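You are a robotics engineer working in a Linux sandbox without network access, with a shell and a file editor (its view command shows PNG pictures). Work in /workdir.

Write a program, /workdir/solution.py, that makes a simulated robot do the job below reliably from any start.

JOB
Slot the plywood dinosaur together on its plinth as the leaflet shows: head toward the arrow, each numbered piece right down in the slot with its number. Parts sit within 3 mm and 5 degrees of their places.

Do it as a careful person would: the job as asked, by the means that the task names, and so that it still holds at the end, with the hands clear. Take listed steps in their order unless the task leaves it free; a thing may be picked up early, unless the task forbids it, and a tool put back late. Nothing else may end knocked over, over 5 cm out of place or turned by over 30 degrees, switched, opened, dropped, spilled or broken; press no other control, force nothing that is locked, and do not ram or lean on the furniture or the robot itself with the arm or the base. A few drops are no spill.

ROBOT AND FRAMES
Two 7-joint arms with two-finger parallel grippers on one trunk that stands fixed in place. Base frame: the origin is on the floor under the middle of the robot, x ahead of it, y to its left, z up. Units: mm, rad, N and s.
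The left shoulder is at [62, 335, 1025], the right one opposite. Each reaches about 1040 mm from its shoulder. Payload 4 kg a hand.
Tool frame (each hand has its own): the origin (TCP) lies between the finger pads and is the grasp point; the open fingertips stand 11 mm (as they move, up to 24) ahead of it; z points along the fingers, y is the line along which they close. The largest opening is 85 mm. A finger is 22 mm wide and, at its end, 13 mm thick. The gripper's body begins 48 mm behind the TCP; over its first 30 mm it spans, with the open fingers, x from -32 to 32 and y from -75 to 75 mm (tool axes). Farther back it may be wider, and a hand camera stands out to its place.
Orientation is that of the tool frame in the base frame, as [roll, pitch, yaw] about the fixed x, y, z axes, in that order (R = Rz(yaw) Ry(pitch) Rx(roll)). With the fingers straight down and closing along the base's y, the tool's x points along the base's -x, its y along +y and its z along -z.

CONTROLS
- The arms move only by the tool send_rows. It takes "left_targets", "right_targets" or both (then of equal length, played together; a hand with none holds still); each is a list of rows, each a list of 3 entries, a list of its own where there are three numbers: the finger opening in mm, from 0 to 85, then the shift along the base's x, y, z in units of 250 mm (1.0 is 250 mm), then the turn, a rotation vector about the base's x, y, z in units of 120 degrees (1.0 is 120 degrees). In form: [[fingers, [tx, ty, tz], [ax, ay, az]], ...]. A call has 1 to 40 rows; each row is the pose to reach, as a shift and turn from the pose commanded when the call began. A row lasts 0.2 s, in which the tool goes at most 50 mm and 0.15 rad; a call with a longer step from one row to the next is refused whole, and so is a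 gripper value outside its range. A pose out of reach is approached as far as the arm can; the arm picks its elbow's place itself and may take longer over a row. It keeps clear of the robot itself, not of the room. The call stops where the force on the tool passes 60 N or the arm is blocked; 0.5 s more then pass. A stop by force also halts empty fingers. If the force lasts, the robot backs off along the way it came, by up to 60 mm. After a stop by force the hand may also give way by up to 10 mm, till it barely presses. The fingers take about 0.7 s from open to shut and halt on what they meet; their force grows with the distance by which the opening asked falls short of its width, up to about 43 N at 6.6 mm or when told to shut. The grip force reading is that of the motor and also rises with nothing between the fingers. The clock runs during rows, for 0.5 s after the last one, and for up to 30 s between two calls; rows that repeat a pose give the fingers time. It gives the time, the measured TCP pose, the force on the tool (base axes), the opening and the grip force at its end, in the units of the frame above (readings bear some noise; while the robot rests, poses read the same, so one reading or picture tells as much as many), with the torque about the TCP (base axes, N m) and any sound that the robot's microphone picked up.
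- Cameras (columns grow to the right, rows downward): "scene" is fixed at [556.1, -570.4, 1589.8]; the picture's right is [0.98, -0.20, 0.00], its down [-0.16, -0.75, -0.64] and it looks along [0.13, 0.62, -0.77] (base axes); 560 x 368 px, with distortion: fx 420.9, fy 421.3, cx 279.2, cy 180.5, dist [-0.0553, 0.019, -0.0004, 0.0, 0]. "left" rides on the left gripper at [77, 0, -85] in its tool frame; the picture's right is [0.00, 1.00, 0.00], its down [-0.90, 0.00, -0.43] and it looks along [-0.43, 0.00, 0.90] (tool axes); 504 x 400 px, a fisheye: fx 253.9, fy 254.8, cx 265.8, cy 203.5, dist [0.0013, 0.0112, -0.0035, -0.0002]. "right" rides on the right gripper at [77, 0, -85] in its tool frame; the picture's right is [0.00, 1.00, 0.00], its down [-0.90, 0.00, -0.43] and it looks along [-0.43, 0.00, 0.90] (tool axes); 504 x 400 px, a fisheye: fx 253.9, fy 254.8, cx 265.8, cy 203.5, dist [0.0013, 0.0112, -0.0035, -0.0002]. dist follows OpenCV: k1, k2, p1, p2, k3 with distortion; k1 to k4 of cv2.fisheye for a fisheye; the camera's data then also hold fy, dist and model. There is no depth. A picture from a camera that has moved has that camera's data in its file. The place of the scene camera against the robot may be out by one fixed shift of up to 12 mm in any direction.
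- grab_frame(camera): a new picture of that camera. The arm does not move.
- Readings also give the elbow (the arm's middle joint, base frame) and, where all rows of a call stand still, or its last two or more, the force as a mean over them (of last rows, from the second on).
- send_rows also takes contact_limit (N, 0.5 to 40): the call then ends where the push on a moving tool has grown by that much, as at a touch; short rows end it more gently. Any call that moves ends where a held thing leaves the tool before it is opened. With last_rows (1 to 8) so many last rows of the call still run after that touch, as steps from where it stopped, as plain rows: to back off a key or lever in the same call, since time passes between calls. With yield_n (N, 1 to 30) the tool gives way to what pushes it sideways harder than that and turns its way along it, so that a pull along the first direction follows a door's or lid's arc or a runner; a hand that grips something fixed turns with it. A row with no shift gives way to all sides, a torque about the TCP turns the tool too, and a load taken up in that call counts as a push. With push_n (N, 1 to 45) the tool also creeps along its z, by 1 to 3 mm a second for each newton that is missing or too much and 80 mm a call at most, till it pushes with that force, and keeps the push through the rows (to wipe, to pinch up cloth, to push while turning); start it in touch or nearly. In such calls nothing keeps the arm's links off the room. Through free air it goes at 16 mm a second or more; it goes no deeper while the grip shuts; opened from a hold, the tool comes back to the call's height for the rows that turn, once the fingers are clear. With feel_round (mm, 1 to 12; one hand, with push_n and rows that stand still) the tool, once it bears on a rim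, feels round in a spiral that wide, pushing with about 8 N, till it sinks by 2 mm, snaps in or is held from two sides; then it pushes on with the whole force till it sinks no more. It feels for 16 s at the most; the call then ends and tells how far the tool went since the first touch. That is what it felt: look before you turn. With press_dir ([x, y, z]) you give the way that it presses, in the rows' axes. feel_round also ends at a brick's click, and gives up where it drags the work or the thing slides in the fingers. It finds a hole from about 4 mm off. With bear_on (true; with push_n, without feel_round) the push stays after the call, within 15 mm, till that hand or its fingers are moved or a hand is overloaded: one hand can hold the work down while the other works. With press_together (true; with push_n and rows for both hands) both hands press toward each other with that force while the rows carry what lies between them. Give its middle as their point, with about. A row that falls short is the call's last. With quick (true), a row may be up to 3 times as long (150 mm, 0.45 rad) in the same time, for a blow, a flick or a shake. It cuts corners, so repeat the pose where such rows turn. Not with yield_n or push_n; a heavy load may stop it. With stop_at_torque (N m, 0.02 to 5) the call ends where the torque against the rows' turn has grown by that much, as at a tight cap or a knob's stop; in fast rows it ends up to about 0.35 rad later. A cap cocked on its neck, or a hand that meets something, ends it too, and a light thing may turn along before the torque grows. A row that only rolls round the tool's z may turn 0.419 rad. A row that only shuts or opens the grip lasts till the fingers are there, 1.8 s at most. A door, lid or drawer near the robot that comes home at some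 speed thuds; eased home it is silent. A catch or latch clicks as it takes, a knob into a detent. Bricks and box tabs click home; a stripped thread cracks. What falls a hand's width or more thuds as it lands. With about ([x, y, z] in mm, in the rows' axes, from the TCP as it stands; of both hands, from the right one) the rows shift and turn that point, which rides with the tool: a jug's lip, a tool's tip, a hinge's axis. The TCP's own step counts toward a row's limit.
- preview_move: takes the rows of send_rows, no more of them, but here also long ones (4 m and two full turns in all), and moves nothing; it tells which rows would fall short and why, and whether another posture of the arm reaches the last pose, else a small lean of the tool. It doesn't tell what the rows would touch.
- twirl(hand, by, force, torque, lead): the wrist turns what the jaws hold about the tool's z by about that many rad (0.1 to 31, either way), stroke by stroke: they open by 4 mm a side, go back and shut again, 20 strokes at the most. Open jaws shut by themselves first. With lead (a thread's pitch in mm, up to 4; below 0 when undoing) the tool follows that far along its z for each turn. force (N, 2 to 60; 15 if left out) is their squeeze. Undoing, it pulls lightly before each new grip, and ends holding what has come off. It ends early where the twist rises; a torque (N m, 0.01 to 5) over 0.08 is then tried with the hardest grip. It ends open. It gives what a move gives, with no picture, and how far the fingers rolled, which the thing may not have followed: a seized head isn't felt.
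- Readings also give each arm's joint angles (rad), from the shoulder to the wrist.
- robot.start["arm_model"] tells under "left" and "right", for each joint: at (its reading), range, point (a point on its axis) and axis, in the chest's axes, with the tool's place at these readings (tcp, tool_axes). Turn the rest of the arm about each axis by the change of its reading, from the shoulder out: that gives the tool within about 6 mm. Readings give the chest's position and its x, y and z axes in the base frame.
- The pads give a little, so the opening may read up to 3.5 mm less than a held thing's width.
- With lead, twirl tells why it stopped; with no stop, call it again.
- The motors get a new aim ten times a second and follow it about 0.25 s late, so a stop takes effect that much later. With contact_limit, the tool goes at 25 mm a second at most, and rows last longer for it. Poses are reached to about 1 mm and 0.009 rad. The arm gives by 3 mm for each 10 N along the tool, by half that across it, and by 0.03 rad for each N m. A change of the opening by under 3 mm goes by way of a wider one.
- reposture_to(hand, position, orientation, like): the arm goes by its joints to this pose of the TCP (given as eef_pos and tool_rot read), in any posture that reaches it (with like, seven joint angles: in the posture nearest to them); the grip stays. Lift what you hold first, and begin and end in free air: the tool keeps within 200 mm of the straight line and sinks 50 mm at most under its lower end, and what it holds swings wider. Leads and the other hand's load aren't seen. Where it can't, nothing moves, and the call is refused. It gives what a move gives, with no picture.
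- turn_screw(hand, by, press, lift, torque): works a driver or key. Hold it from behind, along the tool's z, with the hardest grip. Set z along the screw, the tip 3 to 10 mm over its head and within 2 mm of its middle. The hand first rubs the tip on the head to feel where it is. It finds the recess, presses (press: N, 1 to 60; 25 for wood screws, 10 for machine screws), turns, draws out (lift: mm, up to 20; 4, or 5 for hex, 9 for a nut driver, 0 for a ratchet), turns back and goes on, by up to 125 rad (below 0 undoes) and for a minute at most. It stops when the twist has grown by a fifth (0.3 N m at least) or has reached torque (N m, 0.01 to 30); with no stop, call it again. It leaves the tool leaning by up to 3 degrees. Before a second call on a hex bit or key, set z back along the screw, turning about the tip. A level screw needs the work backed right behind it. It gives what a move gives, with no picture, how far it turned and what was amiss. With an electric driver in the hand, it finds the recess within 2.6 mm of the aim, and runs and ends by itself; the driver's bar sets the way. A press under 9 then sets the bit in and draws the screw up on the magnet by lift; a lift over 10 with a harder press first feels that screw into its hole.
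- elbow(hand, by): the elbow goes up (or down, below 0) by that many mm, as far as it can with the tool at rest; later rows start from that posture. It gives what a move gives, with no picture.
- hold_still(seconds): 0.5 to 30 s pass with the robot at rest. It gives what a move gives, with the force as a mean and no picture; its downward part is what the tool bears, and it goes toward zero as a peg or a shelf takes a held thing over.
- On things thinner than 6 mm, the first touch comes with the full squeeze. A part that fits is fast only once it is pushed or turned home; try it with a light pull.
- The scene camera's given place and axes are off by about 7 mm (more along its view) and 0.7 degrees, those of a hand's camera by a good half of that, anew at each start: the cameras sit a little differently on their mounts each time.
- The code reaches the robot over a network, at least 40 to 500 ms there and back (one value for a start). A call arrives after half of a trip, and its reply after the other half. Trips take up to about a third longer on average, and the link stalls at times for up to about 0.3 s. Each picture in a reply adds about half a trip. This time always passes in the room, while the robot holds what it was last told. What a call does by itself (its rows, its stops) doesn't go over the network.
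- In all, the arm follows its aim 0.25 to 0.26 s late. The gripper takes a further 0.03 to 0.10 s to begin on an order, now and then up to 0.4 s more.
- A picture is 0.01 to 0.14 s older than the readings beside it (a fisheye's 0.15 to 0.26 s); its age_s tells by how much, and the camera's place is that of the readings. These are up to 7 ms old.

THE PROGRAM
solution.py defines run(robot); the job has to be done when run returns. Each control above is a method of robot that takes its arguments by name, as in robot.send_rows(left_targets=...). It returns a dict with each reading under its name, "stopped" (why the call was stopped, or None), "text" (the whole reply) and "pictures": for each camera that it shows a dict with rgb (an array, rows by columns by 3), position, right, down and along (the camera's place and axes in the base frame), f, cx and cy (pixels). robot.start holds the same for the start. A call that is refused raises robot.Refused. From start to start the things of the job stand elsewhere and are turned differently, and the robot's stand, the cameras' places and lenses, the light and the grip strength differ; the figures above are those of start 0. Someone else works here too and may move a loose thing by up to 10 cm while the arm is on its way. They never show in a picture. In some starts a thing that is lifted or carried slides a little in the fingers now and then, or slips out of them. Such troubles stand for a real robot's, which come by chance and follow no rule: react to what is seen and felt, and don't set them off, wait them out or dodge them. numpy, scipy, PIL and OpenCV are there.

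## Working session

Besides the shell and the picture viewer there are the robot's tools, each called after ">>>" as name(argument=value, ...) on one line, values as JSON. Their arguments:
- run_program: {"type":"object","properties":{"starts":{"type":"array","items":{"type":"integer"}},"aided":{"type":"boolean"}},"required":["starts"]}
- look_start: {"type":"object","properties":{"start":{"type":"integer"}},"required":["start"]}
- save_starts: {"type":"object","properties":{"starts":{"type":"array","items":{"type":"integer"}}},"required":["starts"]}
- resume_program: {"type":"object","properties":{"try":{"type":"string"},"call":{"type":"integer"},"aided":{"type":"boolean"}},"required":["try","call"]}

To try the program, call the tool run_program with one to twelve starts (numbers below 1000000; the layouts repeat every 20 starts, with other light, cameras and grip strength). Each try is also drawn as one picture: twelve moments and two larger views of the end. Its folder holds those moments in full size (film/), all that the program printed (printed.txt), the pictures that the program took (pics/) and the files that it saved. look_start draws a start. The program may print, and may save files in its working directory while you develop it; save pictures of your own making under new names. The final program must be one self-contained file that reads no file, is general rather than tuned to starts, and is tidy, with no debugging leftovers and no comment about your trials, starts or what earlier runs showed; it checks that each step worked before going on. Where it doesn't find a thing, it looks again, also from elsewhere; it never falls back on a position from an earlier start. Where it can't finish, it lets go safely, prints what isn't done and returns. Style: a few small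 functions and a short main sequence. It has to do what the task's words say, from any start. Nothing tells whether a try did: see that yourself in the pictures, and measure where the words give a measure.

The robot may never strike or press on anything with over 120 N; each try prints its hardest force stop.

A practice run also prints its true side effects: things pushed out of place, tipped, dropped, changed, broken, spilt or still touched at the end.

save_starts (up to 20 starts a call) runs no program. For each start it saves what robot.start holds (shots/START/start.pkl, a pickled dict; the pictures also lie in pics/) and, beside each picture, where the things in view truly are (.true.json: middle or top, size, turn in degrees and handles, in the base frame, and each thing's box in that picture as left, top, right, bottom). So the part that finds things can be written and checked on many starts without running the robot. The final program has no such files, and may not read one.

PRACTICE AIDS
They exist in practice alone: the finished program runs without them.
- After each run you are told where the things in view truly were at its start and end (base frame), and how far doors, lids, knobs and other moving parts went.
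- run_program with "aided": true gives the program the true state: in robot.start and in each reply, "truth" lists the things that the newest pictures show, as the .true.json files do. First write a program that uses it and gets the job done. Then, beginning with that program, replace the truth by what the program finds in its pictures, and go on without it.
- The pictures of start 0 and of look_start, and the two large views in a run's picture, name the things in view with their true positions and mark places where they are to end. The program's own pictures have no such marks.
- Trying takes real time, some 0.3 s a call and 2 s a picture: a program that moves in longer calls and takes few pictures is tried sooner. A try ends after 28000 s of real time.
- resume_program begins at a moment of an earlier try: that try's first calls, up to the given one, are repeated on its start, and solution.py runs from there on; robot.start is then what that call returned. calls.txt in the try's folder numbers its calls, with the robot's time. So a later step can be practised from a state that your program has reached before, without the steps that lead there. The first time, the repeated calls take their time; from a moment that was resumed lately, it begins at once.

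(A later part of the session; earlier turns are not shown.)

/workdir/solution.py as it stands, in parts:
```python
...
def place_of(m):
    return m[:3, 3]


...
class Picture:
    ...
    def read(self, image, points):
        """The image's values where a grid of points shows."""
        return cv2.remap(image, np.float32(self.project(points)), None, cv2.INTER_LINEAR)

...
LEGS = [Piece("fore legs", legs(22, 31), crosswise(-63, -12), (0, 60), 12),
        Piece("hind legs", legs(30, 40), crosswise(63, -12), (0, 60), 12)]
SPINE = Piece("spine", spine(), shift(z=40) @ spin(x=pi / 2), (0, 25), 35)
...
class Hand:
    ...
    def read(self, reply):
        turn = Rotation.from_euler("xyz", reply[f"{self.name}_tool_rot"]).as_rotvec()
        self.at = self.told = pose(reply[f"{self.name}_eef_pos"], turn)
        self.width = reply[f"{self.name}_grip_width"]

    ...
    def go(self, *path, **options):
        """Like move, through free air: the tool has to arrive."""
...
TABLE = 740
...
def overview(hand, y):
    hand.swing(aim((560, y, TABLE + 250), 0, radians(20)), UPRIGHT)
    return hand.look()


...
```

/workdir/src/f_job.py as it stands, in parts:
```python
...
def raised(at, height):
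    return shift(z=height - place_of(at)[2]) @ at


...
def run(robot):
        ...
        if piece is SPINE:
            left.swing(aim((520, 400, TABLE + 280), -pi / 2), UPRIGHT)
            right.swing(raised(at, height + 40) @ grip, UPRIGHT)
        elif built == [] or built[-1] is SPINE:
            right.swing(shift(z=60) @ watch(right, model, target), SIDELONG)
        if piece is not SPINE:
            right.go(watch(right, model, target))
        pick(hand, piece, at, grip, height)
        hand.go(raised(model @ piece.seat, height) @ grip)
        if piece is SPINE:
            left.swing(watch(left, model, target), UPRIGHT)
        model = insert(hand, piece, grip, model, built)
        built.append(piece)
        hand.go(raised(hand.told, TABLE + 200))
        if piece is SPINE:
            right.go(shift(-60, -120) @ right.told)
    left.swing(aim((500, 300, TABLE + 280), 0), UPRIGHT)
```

>>> run_program(starts=[17], aided=true)

```text
start 17: the program ran to its end; ended at 716 s after 393 calls; force stops 0; side effects: none; picture: runs/009_start17/film.png
truly, at the start (base frame, mm): model plinth middle [704.0, -268.0, 749.0], turned 12.0 degrees; fore leg piece middle [755.0, 129.0, 790.0], turned -90.0 degrees; hind leg piece middle [755.0, 17.0, 790.0], turned -90.0 degrees; dinosaur spine middle [643.0, 125.0, 772.0], turned -90.0 degrees; horn piece middle [699.0, 96.0, 779.0], turned -90.0 degrees; neck frill middle [755.0, 243.0, 780.0], turned -90.0 degrees; shoulder rib middle [587.0, 9.0, 776.0], turned -90.0 degrees; chest rib middle [699.0, 247.0, 781.0], turned -90.0 degrees; belly rib middle [699.0, 11.0, 785.0], turned -90.0 degrees; flank rib middle [587.0, 247.0, 778.0], turned -90.0 degrees; loin rib middle [587.0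, 155.0, 773.0], turned -90.0 degrees; large tail bone middle [699.0, 157.0, 769.0], turned -90.0 degrees; small tail bone middle [587.0, 83.0, 767.0], turned -90.0 degrees; green plug middle [562.0, 416.0, 746.0], turned 180.0 degrees; blue plug middle [605.0, 438.0, 746.0], turned 180.0 degrees; planet gear middle [596.0, -480.0, 747.0], turned -90.0 degrees
truly, at the end (base frame, mm): model plinth middle [632.0, -164.0, 749.0], turned -131.0 degrees; fore leg piece middle [673.0, -116.0, 789.0], turned -41.0 degrees; hind leg piece middle [590.0, -211.0, 789.0], turned -41.0 degrees; dinosaur spine middle [631.0, -164.0, 824.0], turned -131.0 degrees; horn piece middle [704.0, -82.0, 846.0], turned -41.0 degrees; neck frill middle [690.0, -98.0, 842.0], turned -41.0 degrees; shoulder rib middle [660.0, -132.0, 830.0], turned -42.0 degrees; chest rib middle [646.0, -148.0, 828.0], turned -42.0 degrees; belly rib middle [632.0, -164.0, 826.0], turned -42.0 degrees; flank rib middle [618.0, -179.0, 831.0], turned -42.0 degrees; loin rib middle [604.0, -195.0, 833.0], turned -42.0 degrees; large tail bone middle [574.0, -229.0, 826.0], turned -42.0 degrees; small tail bone middle [560.0, -245.0, 821.0], turned -42.0 degrees; plywood dinosaur leaflet middle [939.0, -157.0, 873.0], turned -86.0 degrees; green plug middle [562.0, 416.0, 746.0], turned 180.0 degrees; blue plug middle [605.0, 438.0, 746.0], turned 180.0 degrees
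59 [587.25 154.73 746.33]
  picked loin rib (7) 5.8 [ 0.3  -0.13 -0.17]
  sight [0.47 0.41 0.53 0.61 0.25 0.25 0.45 0.42 0.82] slide [-0.68  0.17 -0.02 -0.    0.   -0.25] model [ 631.4  -163.8   758.38] seat [ 0.25  0.12 -0.14]
  above [ 0.98 35.93 -1.79]
  down False [ 0.66  0.63 -1.03] [-2.1, 1.6, 4.5]
  check [0.48 0.42 0.43 0.65 0.24 0.25 0.51 0.43 0.6 ] [-0.13  0.14  0.14] [-0.16 -0.08 -0.39]
large tail bone (8)
  stands 0.7761197059424882 [699.24 156.44 745.99]
  picked large tail bone (8) 5.8 [-0.82 -2.01  0.11]
  sight [0.48 0.52 0.41 0.67 0.28 0.25 0.34 0.38 0.3  0.83] slide [-2.22  0.52 -0.06  0.01  0.04 -0.08] model [ 631.7  -164.5   758.53] seat [ 0.24 -0.11 -0.18]
  above [ 0.69 34.39 -1.34]
  down True [ 2.75 18.39 -2.  ] [-0.8, 0.3, 1.6]
  sight [0.47 0.5  0.42 0.62 0.29 0.23 0.35 0.39 0.33 0.79] slide [-0.47 -0.19 -0.01  0.01  0.02 -0.25] model [ 631.26 -163.98  758.62] seat [ 0.18  0.1  -0.09]
  above [ 0.11 36.55 -0.55]
  down True [-0.17  1.99 -0.39] [0.0, 0.2, 1.1]
  check [0.48 0.46 0.44 0.63 0.3  0.25 0.38 0.4  0.36 0.52] [-0.41 -0.12 -0.3 ] [-0.15  0.07 -0.72]
small tail bone (9)
  stands 0.7332940504357621 [587.41  82.45 746.  ]
  picked small tail bone (9) 5.8 [-1.31 -0.76 -0.65]
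  sight [0.45 0.3  0.42 0.65 0.35 0.22 0.34 0.35 0.39 0.47 0.65] slide [-0.74  1.4  -0.06  0.03  0.02 -0.45] model [ 631.63 -164.14  758.55] seat [ 0.28  0.05 -0.11]
  above [-0.03 34.84 -0.54]
  down False [1.02 1.06 0.03] [-1.4, -1.3, 5.2]
  check [0.42 0.31 0.45 0.67 0.4  0.21 0.36 0.4  0.4  0.56 0.46] [-0.27  0.48  0.07] [-0.46 -0.1  -0.78]
frill (2)
  stands 0.7751241261544435 [755.08 242.7  746.09]
  picked frill (2) 6.0 [ 0.27 -0.29 -0.9 ]
  sight [0.3  0.44 0.35 0.45 0.42 0.4  0.4  0.42 0.47 0.05 0.25 0.67] slide [-1.32  2.12 -0.09 -0.19  0.09 -0.  ] model [ 631.34 -163.38  758.58] seat [ 0.1  -0.1  -0.02]
  above [ 0.62 32.4   1.2 ]
  down False [1.52 0.51 1.35] [-1.0, 2.0, 5.5]
  check [0.36 0.36 0.34 0.33 0.41 0.38 0.39 0.4  0.47 0.04 0.29 0.8 ] [-0.27  0.23 -0.  ] [-0.05  0.56 -0.3 ]
horns (1)
  stands 0.857185193083503 [699.12  95.56 746.53]
  picked horns (1) 6.0 [ 0.62 -2.92 -1.57]
  sight [0.32 0.36 0.25 0.41 0.38 0.35 0.4  0.42 0.18 0.19 0.28 0.71 0.66] slide [-2.88  2.73 -0.06 -0.05  0.01  0.05] model [ 631.79 -163.86  758.82] seat [ 0.2  -0.46 -0.2 ]
  above [-0.36 33.82  0.62]
  down False [ 0.49  0.07 -0.53] [-0.2, 0.3, 3.6]
  check [0.34 0.4  0.26 0.39 0.39 0.34 0.4  0.4  0.2  0.17 0.34 0.67 0.67] [0.05 0.15 0.15] [-0.09  0.11  0.06]
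```

View /workdir/runs/009_start17/film.png

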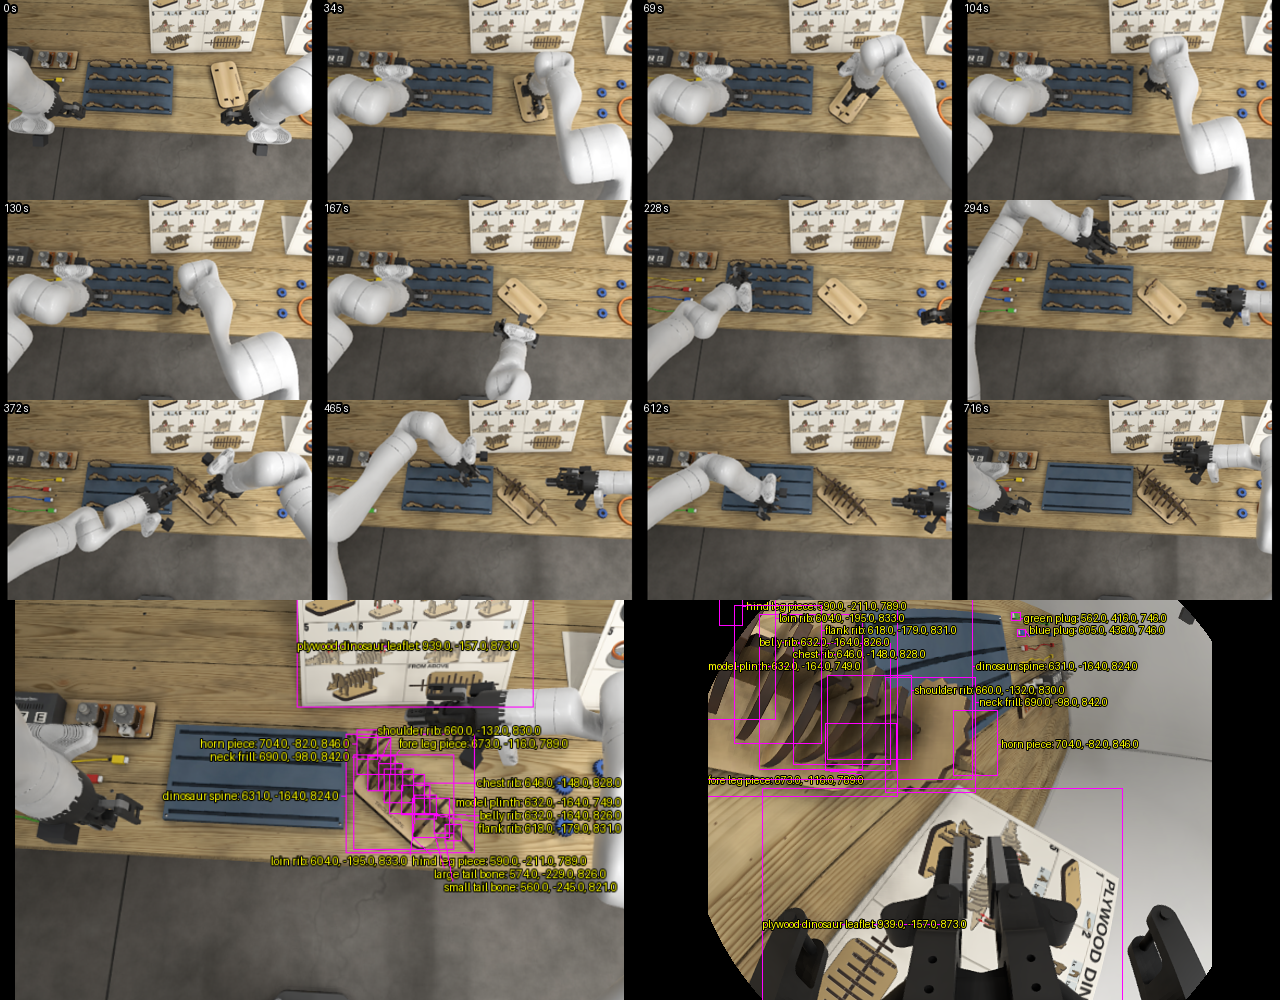

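```bash
cd /workdir; cp solution.py old/sol_v1.py; head -85 runs/009_start17/printed.txt | cut -c1-220; ls runs/009_start17
```

```text
plinth 0.5692128050323478 [ 702.38 -267.75  758.  ] 12.563158154982727
   STOP 10 stopped in row 3 (right hand): the held thing left the tool; the commanded pose is now the measured one
plinth 0.5381021869177811 [ 606.53 -289.44  758.  ] -39.159866015697204
plinth 0.6544145432826685 [ 546.46 -241.26  758.  ] -89.17030395656813
plinth 0.5607781779127884 [ 690.43 -223.    758.  ] -122.61997402850922
   STOP 51 stopped in row 3 (right hand): the held thing left the tool; the commanded pose is now the measured one
plinth 0.5188583095962835 [ 644.18 -206.68  758.  ] -132.07888491903591
plinth 0.536825772776675 [ 627.95 -166.86  758.  ] -131.61022285995682
calibrate 0.6060009569413332 [ 630.11 -165.81  758.13] [-1.62 -1.99 -2.34  1.75  2.6   1.47]
calibrate 0.6774359958659634 [ 630.03 -166.12  759.08] [-0.47  4.59  0.99 -2.36 -6.86  1.78]
rack [672.44 123.64 754.  ] 0.0
  survey belly rib (5) 0.91 [699.    10.94 746.55]
  survey chest rib (4) 0.89 [699.25 246.58 746.61]
  survey shoulder rib (3) 0.89 [587.19   9.04 746.26]
  survey horns (1) 0.85 [699.22  95.86 746.41]
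  survey flank rib (6) 0.85 [587.36 246.85 746.41]
  survey spine 0.82 [643.19 125.85 746.41]
  survey small tail bone (9) 0.79 [588.11  83.6  746.02]
  survey loin rib (7) 0.77 [587.33 155.15 746.15]
  survey large tail bone (8) 0.75 [699.85 157.27 745.99]
  survey frill (2) 0.74 [755.8  242.25 746.36]
  survey hind legs 0.52 [755.38  16.69 746.31]
  survey fore legs 0.46 [755.79 128.76 746.2 ]
fore legs
  stands 0.5485991599119228 [754.84 128.63 746.14]
  picked fore legs 6.0 [0.2  0.29 0.2 ]
  sight [0.57 0.72] slide [-0.17 -1.93 -0.06 -0.08  0.05  3.4 ] model [ 630.04 -166.11  759.12] seat [0. 0. 0.]
  above [-0.58 15.94  0.39]
  down False [-0.89 -0.1  -0.78] [-0.5, -0.3, 4.3]
  check [0.55 0.7 ] [-0.02  0.34  0.43] [-0.31 -0.27  0.17]
hind legs
  stands 0.5650755659647523 [754.42  16.59 746.12]
  picked hind legs 6.0 [ 1.61  1.22 -1.28]
  sight [0.63 0.52 0.62] slide [ 1.15  2.2  -0.03 -0.08  0.02 -0.17] model [ 629.99 -165.    758.78] seat [-0.  0. -0.]
  above [ 0.02 15.25 -0.94]
  down False [ 0.54  0.18 -0.83] [-1.6, 1.5, 3.5]
  check [0.57 0.47 0.64] [0.18 0.55 0.32] [-0.62 -0.03  0.25]
spine
  stands 0.8705447808859196 [642.62 126.32 746.39]
  picked spine 5.8 [0.09 2.68 0.08]
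  sight [0.53 0.7  0.62 0.58] slide [ 2.19  0.42  0.01 -0.06  0.03  0.25] model [ 630.59 -163.77  758.45] seat [-0.34  0.16 -0.23]
  above [ 2.28 36.38 -0.27]
  down True [ 0.52 15.79 -0.1 ] [-0.6, -0.1, -0.4]
  sight [0.53 0.69 0.62 0.6 ] slide [ 0.65 -0.09 -0.02 -0.05  0.12 -0.4 ] model [ 630.17 -164.12  758.32] seat [-0.42  0.22 -0.27]
  above [ 1.88 39.5  -0.34]
  down False [-0.93  0.43  0.31] [0.1, -0.3, 4.4]
  check [0.59 0.76 0.55 0.7 ] [0.14 0.39 0.62] [-0.48  0.02 -0.12]
shoulder rib (3)
  stands 0.8571300877465142 [586.83   8.92 746.37]
  picked shoulder rib (3) 6.4 [-0.71  0.15  1.38]
  sight [0.51 0.58 0.43 0.7  0.86] slide [ 0.01 -1.22 -0.08  0.07  0.01  0.14] model [ 630.4  -164.4   758.44] seat [-0.33 -0.15 -0.15]
  above [ 1.33 35.09 -0.64]
  down False [2.59 1.16 1.  ] [-1.6, 1.5, 5.3]
  check [0.49 0.41 0.43 0.66 0.74] [-0.14  0.07  0.12] [-0.42 -0.03 -0.15]
chest rib (4)
  stands 0.8355261480692261 [698.83 246.82 746.53]
  picked chest rib (4) 6.0 [-0.76 -1.6   0.72]
  sight [0.53 0.35 0.41 0.68 0.62 0.84] slide [-1.72 -0.17 -0.03  0.02  0.08  0.35] model [ 630.71 -164.57  758.59] seat [-0.17 -0.03 -0.18]
  above [-0.22 33.12  0.75]
  down False [-0.36  0.63 -0.14] [-0.7, 0.6, 5.0]
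  check [0.55 0.45 0.4  0.65 0.4  0.7 ] [-0.26  0.26  0.19] [-0.34  0.14 -0.13]
belly rib (5)
  stands 0.8485647757448743 [698.82  10.6  746.73]
  picked belly rib (5) 6.2 [ 0.63 -0.58 -1.47]
  sight [0.52 0.34 0.4  0.67 0.23 0.62 0.79] slide [-1.13  2.3  -0.03 -0.02 -0.04  0.26] model [ 630.76 -163.94  758.66] seat [-0.27 -0.01 -0.05]
  above [-0.45 32.7  -0.89]
  down False [0.84 0.65 0.24] [-0.8, 0.0, 3.7]
  check [0.5  0.38 0.42 0.6  0.31 0.37 0.71] [-0.39  0.24  0.01] [ 0.16  0.3  -0.35]
flank rib (6)
  stands 0.9106707383626662 [587.3  246.81 746.48]
  picked flank rib (6) 6.3 [ 0.28 -0.34 -0.22]
  sight [0.48 0.36 0.47 0.62 0.21 0.29 0.6  0.82] slide [-0.56  0.62 -0.06 -0.02  0.02  0.53] model [ 631.54 -163.83  758.5 ] seat [ 0.28 -0.02 -0.13]
  above [-0.38 33.22  1.53]
  down False [ 0.3   0.23 -0.77] [-0.8, 0.4, 2.8]
  check [0.47 0.43 0.41 0.61 0.27 0.33 0.62 0.59] [-0.17  0.34  0.28] [-0.23  0.09 -0.39]
loin rib (7)
  stands 0.8226423602212559 [587.25 154.73 746.33]
  picked loin rib (7) 5.8 [ 0.3  -0.13 -0.17]
  sight [0.47 0.41 0.53 0.61 0.25 0.25 0.45 0.42 0.82] slide [-0.68  0.17 -0.02 -0.    0.   -0.25] model [ 631.4  -163.8   758.38] seat [ 0.25  0.12 -0.14]
  above [ 0.98 35.93 -1.79]
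  down False [ 0.66  0.63 -1.03] [-2.1, 1.6, 4.5]
  check [0.48 0.42 0.43 0.65 0.24 0.25 0.51 0.43 0.6 ] [-0.13  0.14  0.14] [-0.16 -0.08 -0.39]
large tail bone (8)
  stands 0.7761197059424882 [699.24 156.44 745.99]
  picked large tail bone (8) 5.8 [-0.82 -2.01  0.11]
calls.txt
film
film.png
fit00.jpg
fit01.jpg
fit02.jpg
fit03.jpg
fit04.jpg
fit05.jpg
fit06.jpg
fit07.jpg
fit08.jpg
fit09.jpg
fit10.jpg
fit11.jpg
fit12.jpg
fit13.jpg
fit14.jpg
fit15.jpg
fit16.jpg
fit17.jpg
fit18.jpg
fit19.jpg
fit20.jpg
fit21.jpg
fit22.jpg
fit23.jpg
fit24.jpg
fit25.jpg
log.pkl
pics
printed.txt
solution.py
```

```bash
cd /workdir; python - <<'E'
import cv2,numpy as np
for k,sel in enumerate([(0,4),(13,24)]):
    cv2.imwrite(f'v/a{k}.png',np.vstack([cv2.imread(f'runs/009_start17/fit{i:02d}.jpg') for i in sel]))
E
```

```text
(no output)
```

View /workdir/v/a0.png

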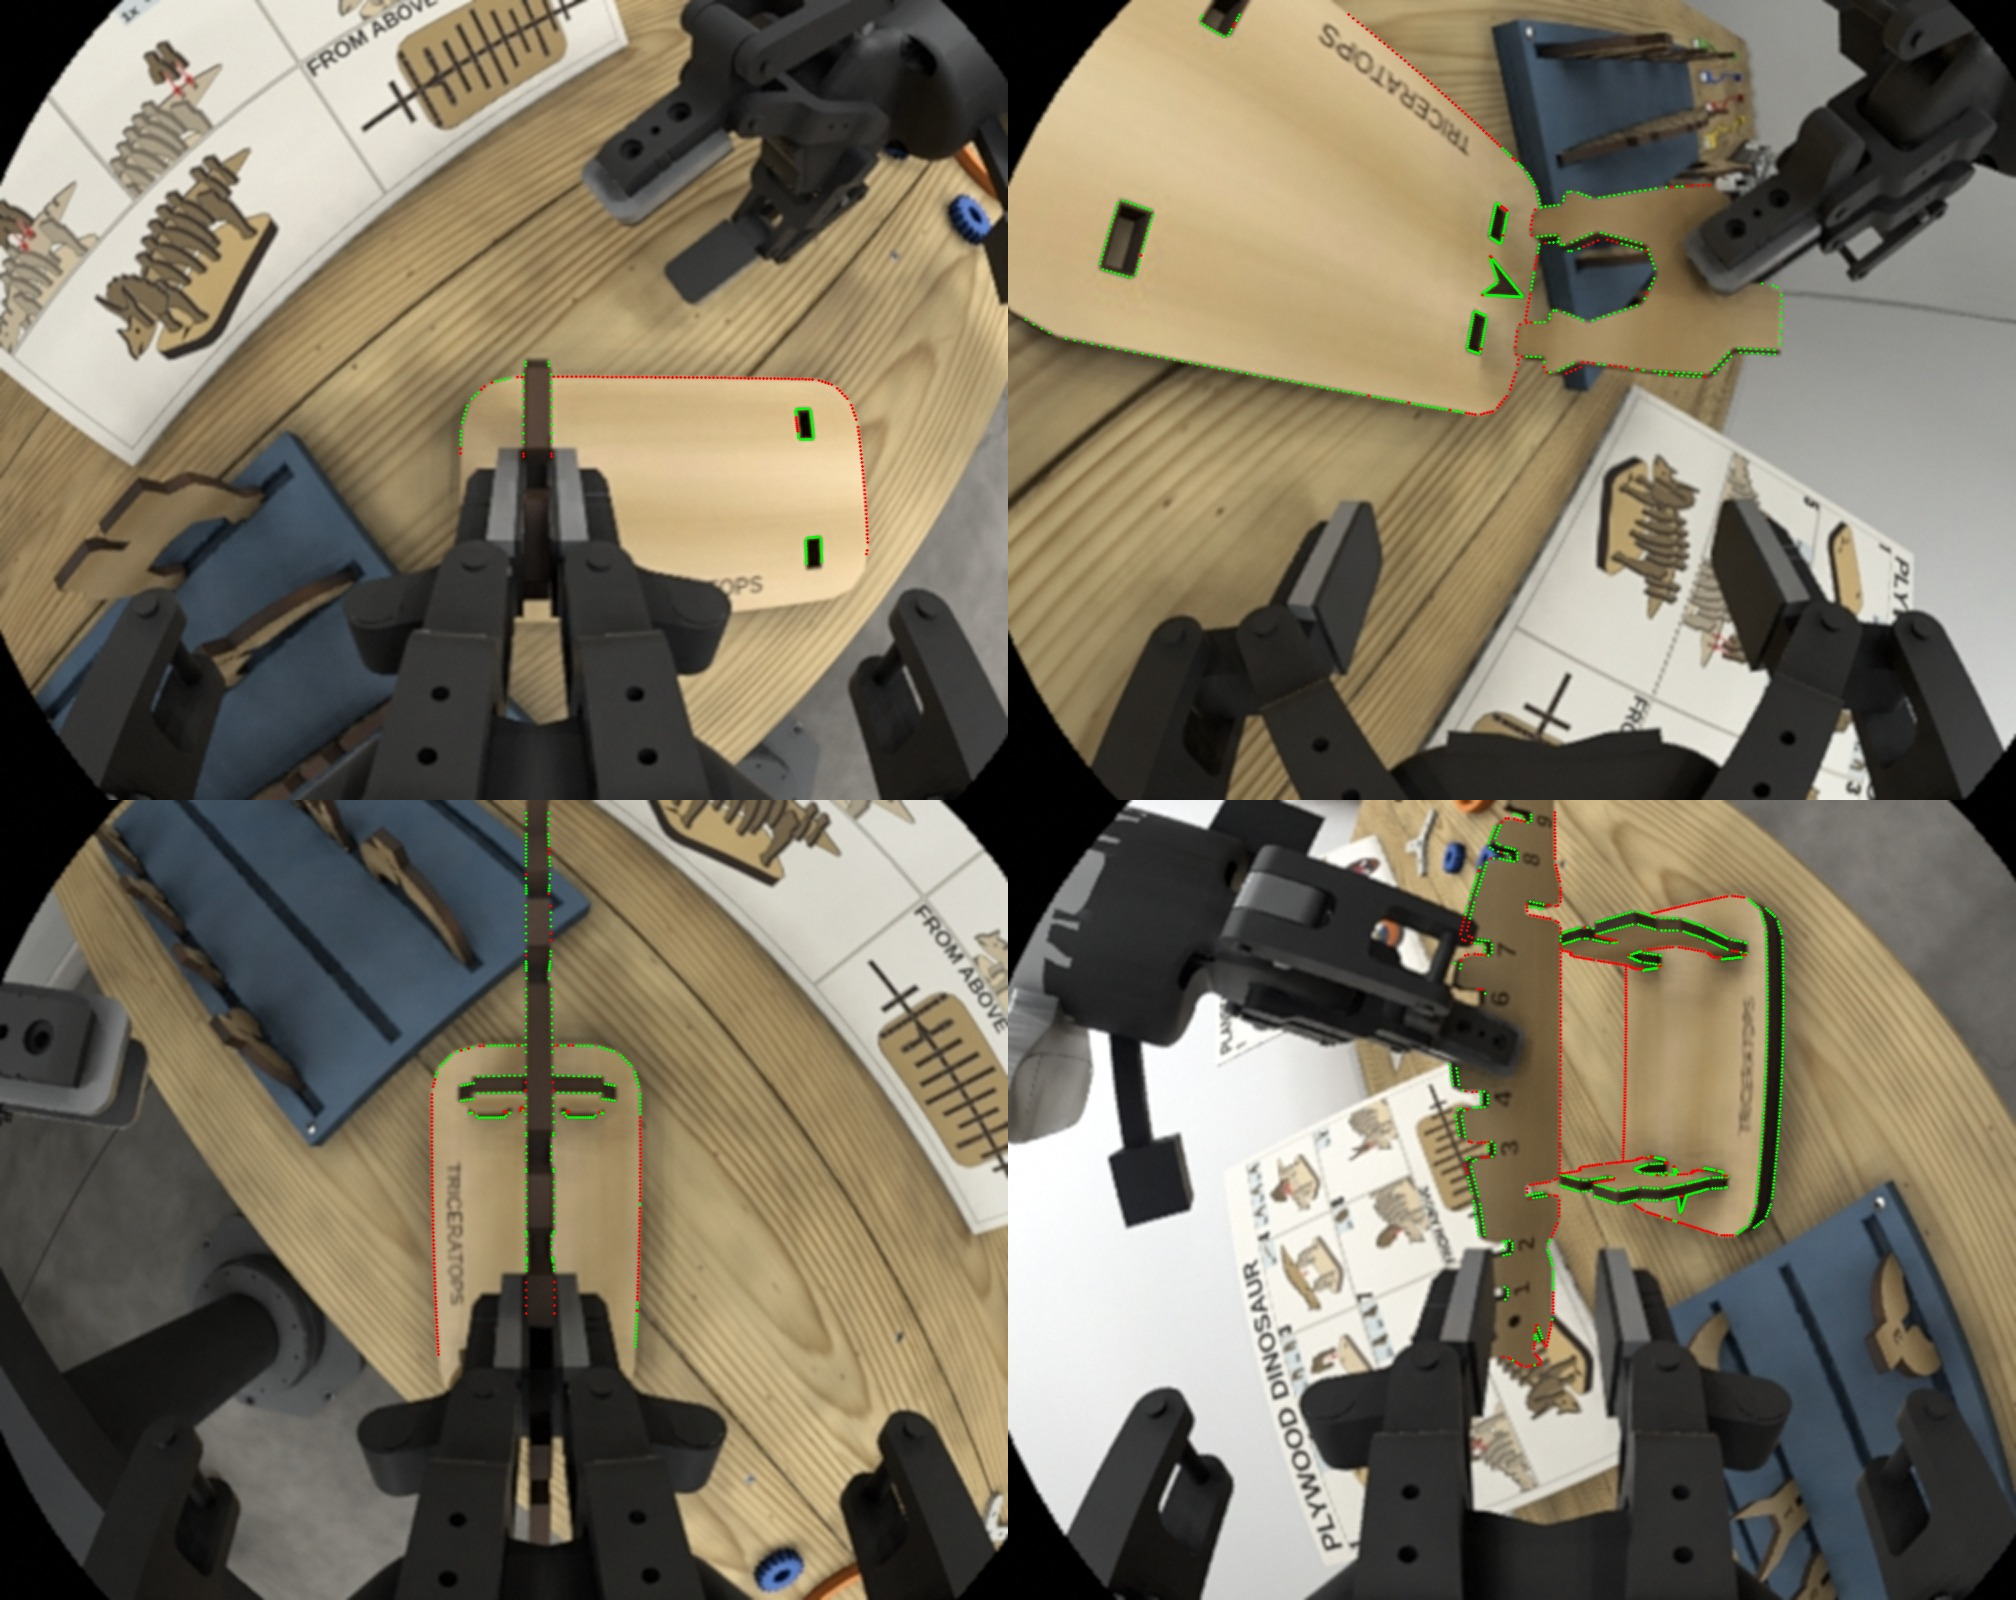

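View /workdir/v/a1.png

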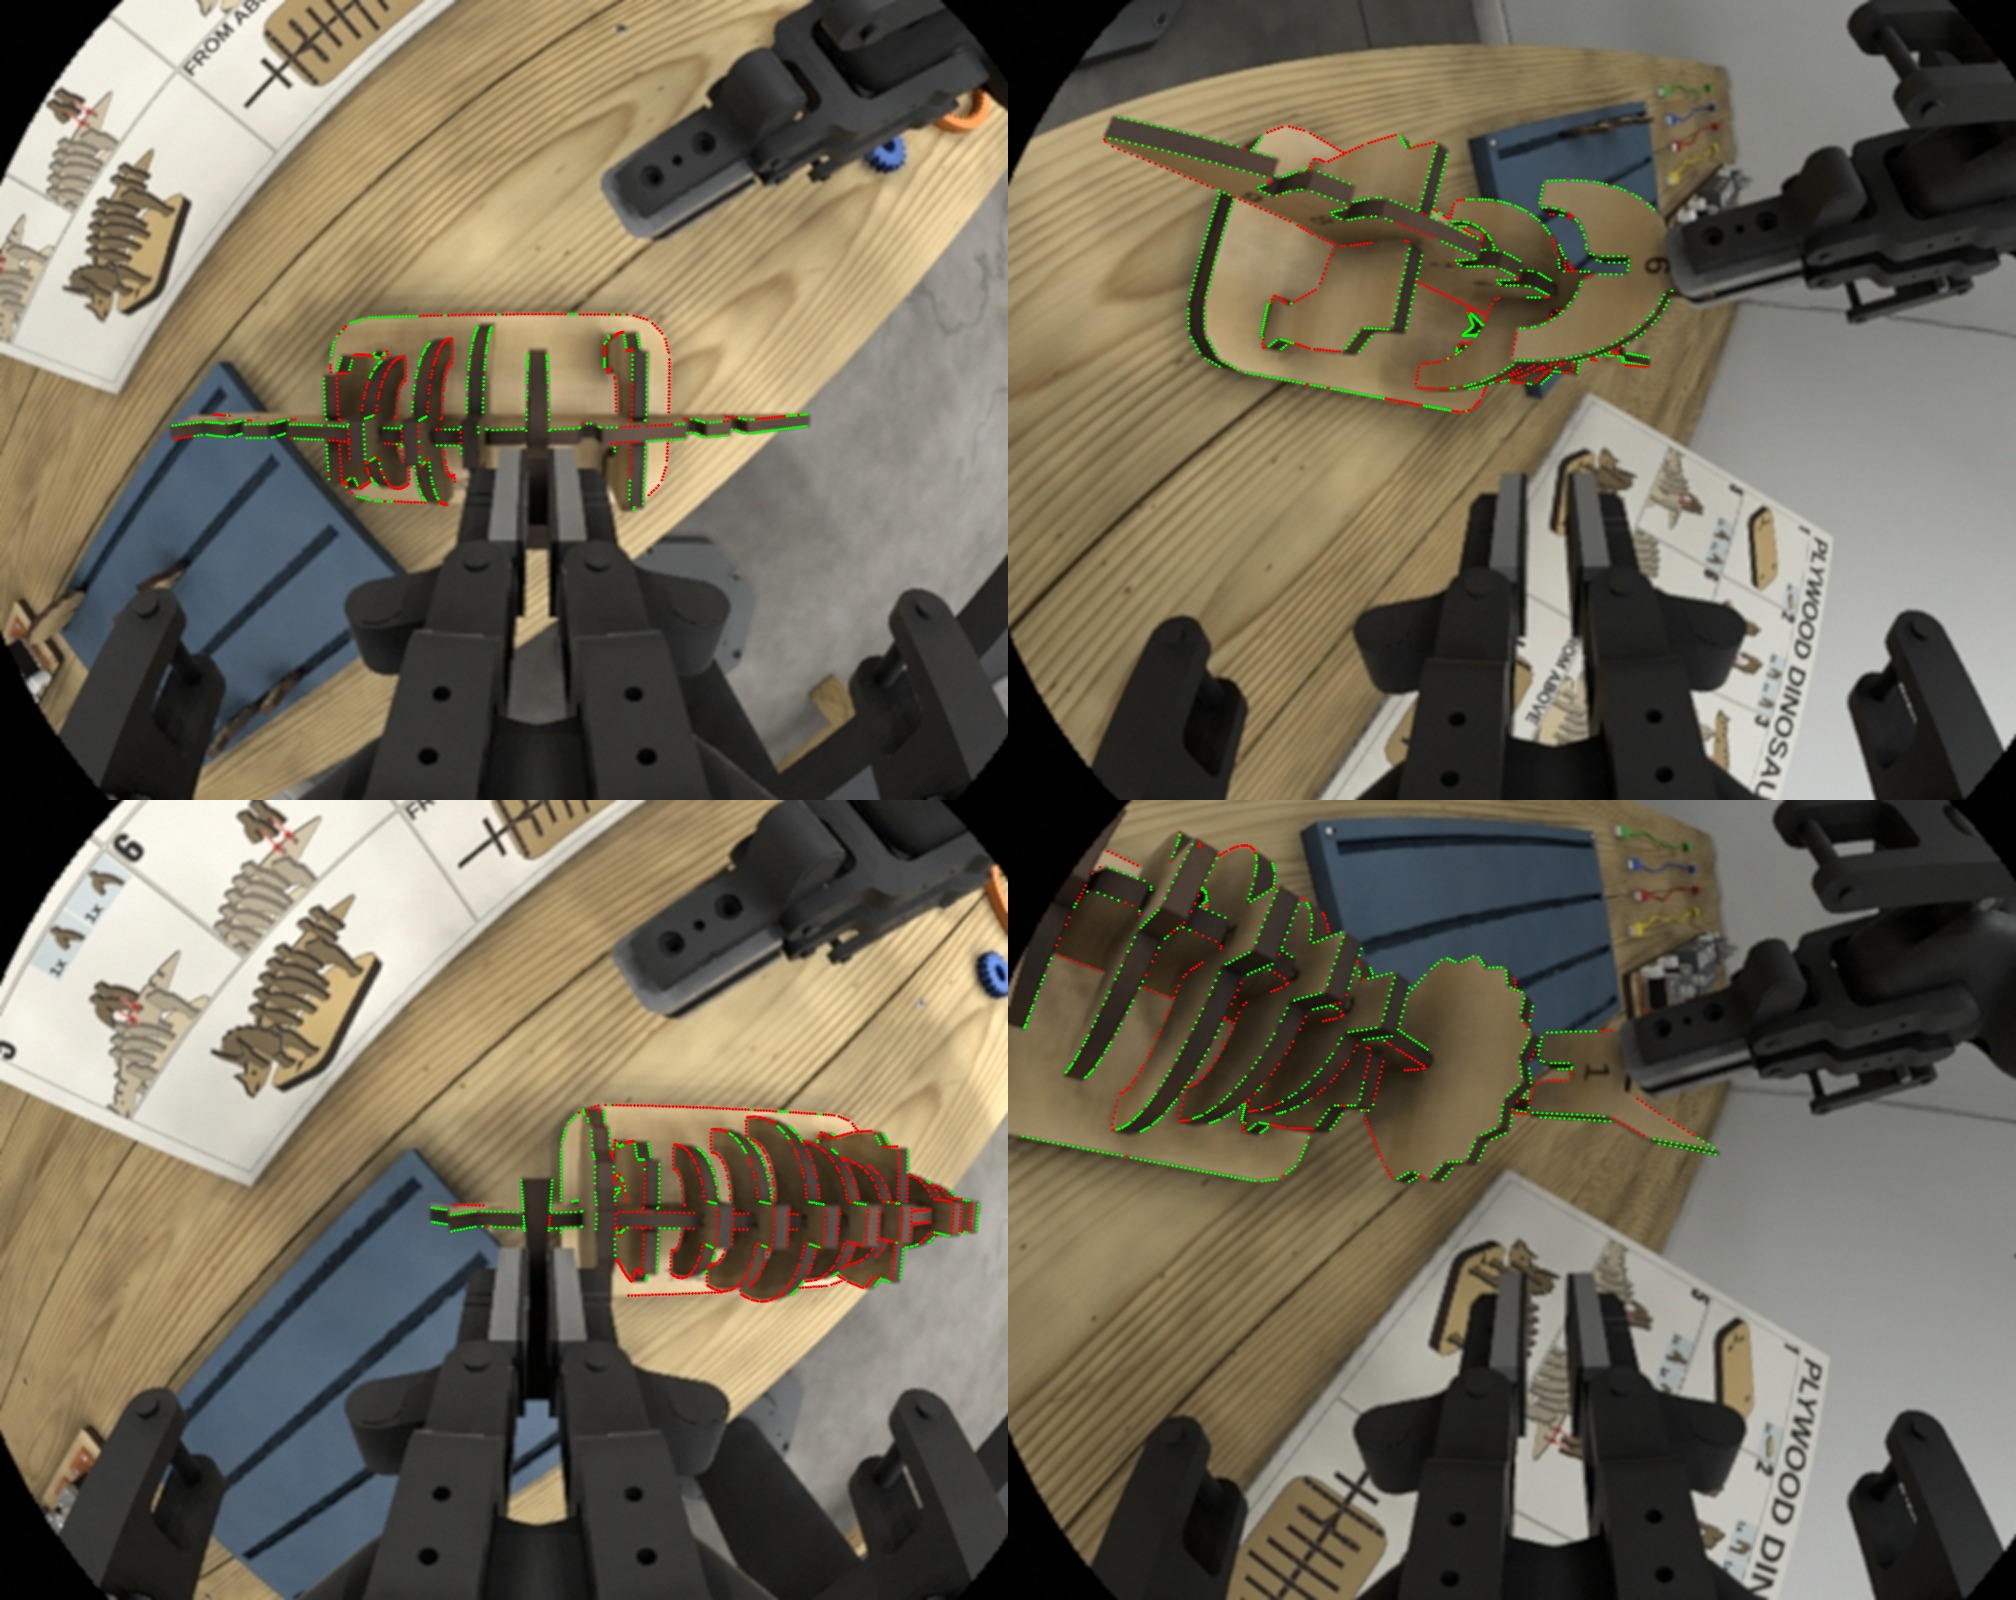

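```bash
cd /workdir; python - <<'E'
s=open('src/f_job.py').read()
s=s.replace("""        hand.go(raised(model @ piece.seat, height) @ grip)
""","""        hand.go(raised(model @ piece.seat, height) @ grip)
        if hand.width < 3:
            print("DROPPED", piece.name)
            robot.grab_frame(camera="scene")
            hand.go(raised(hand.told, TABLE + 230))
            overview(left, place_of(rack)[1] - 100)
            print([t for t in robot.log[-1][2].get("truth", []) if t["tilt"] or t["name"].startswith(piece.name[:4])])
            if piece in LEGS or piece is SPINE:
                return
            continue
""")
open('src/f_job.py','w').write(s)
E
cat src/*.py dev_log.py > solution.py; python -c "exec(open('solution.py').read())"
```

```text
(no output)
```

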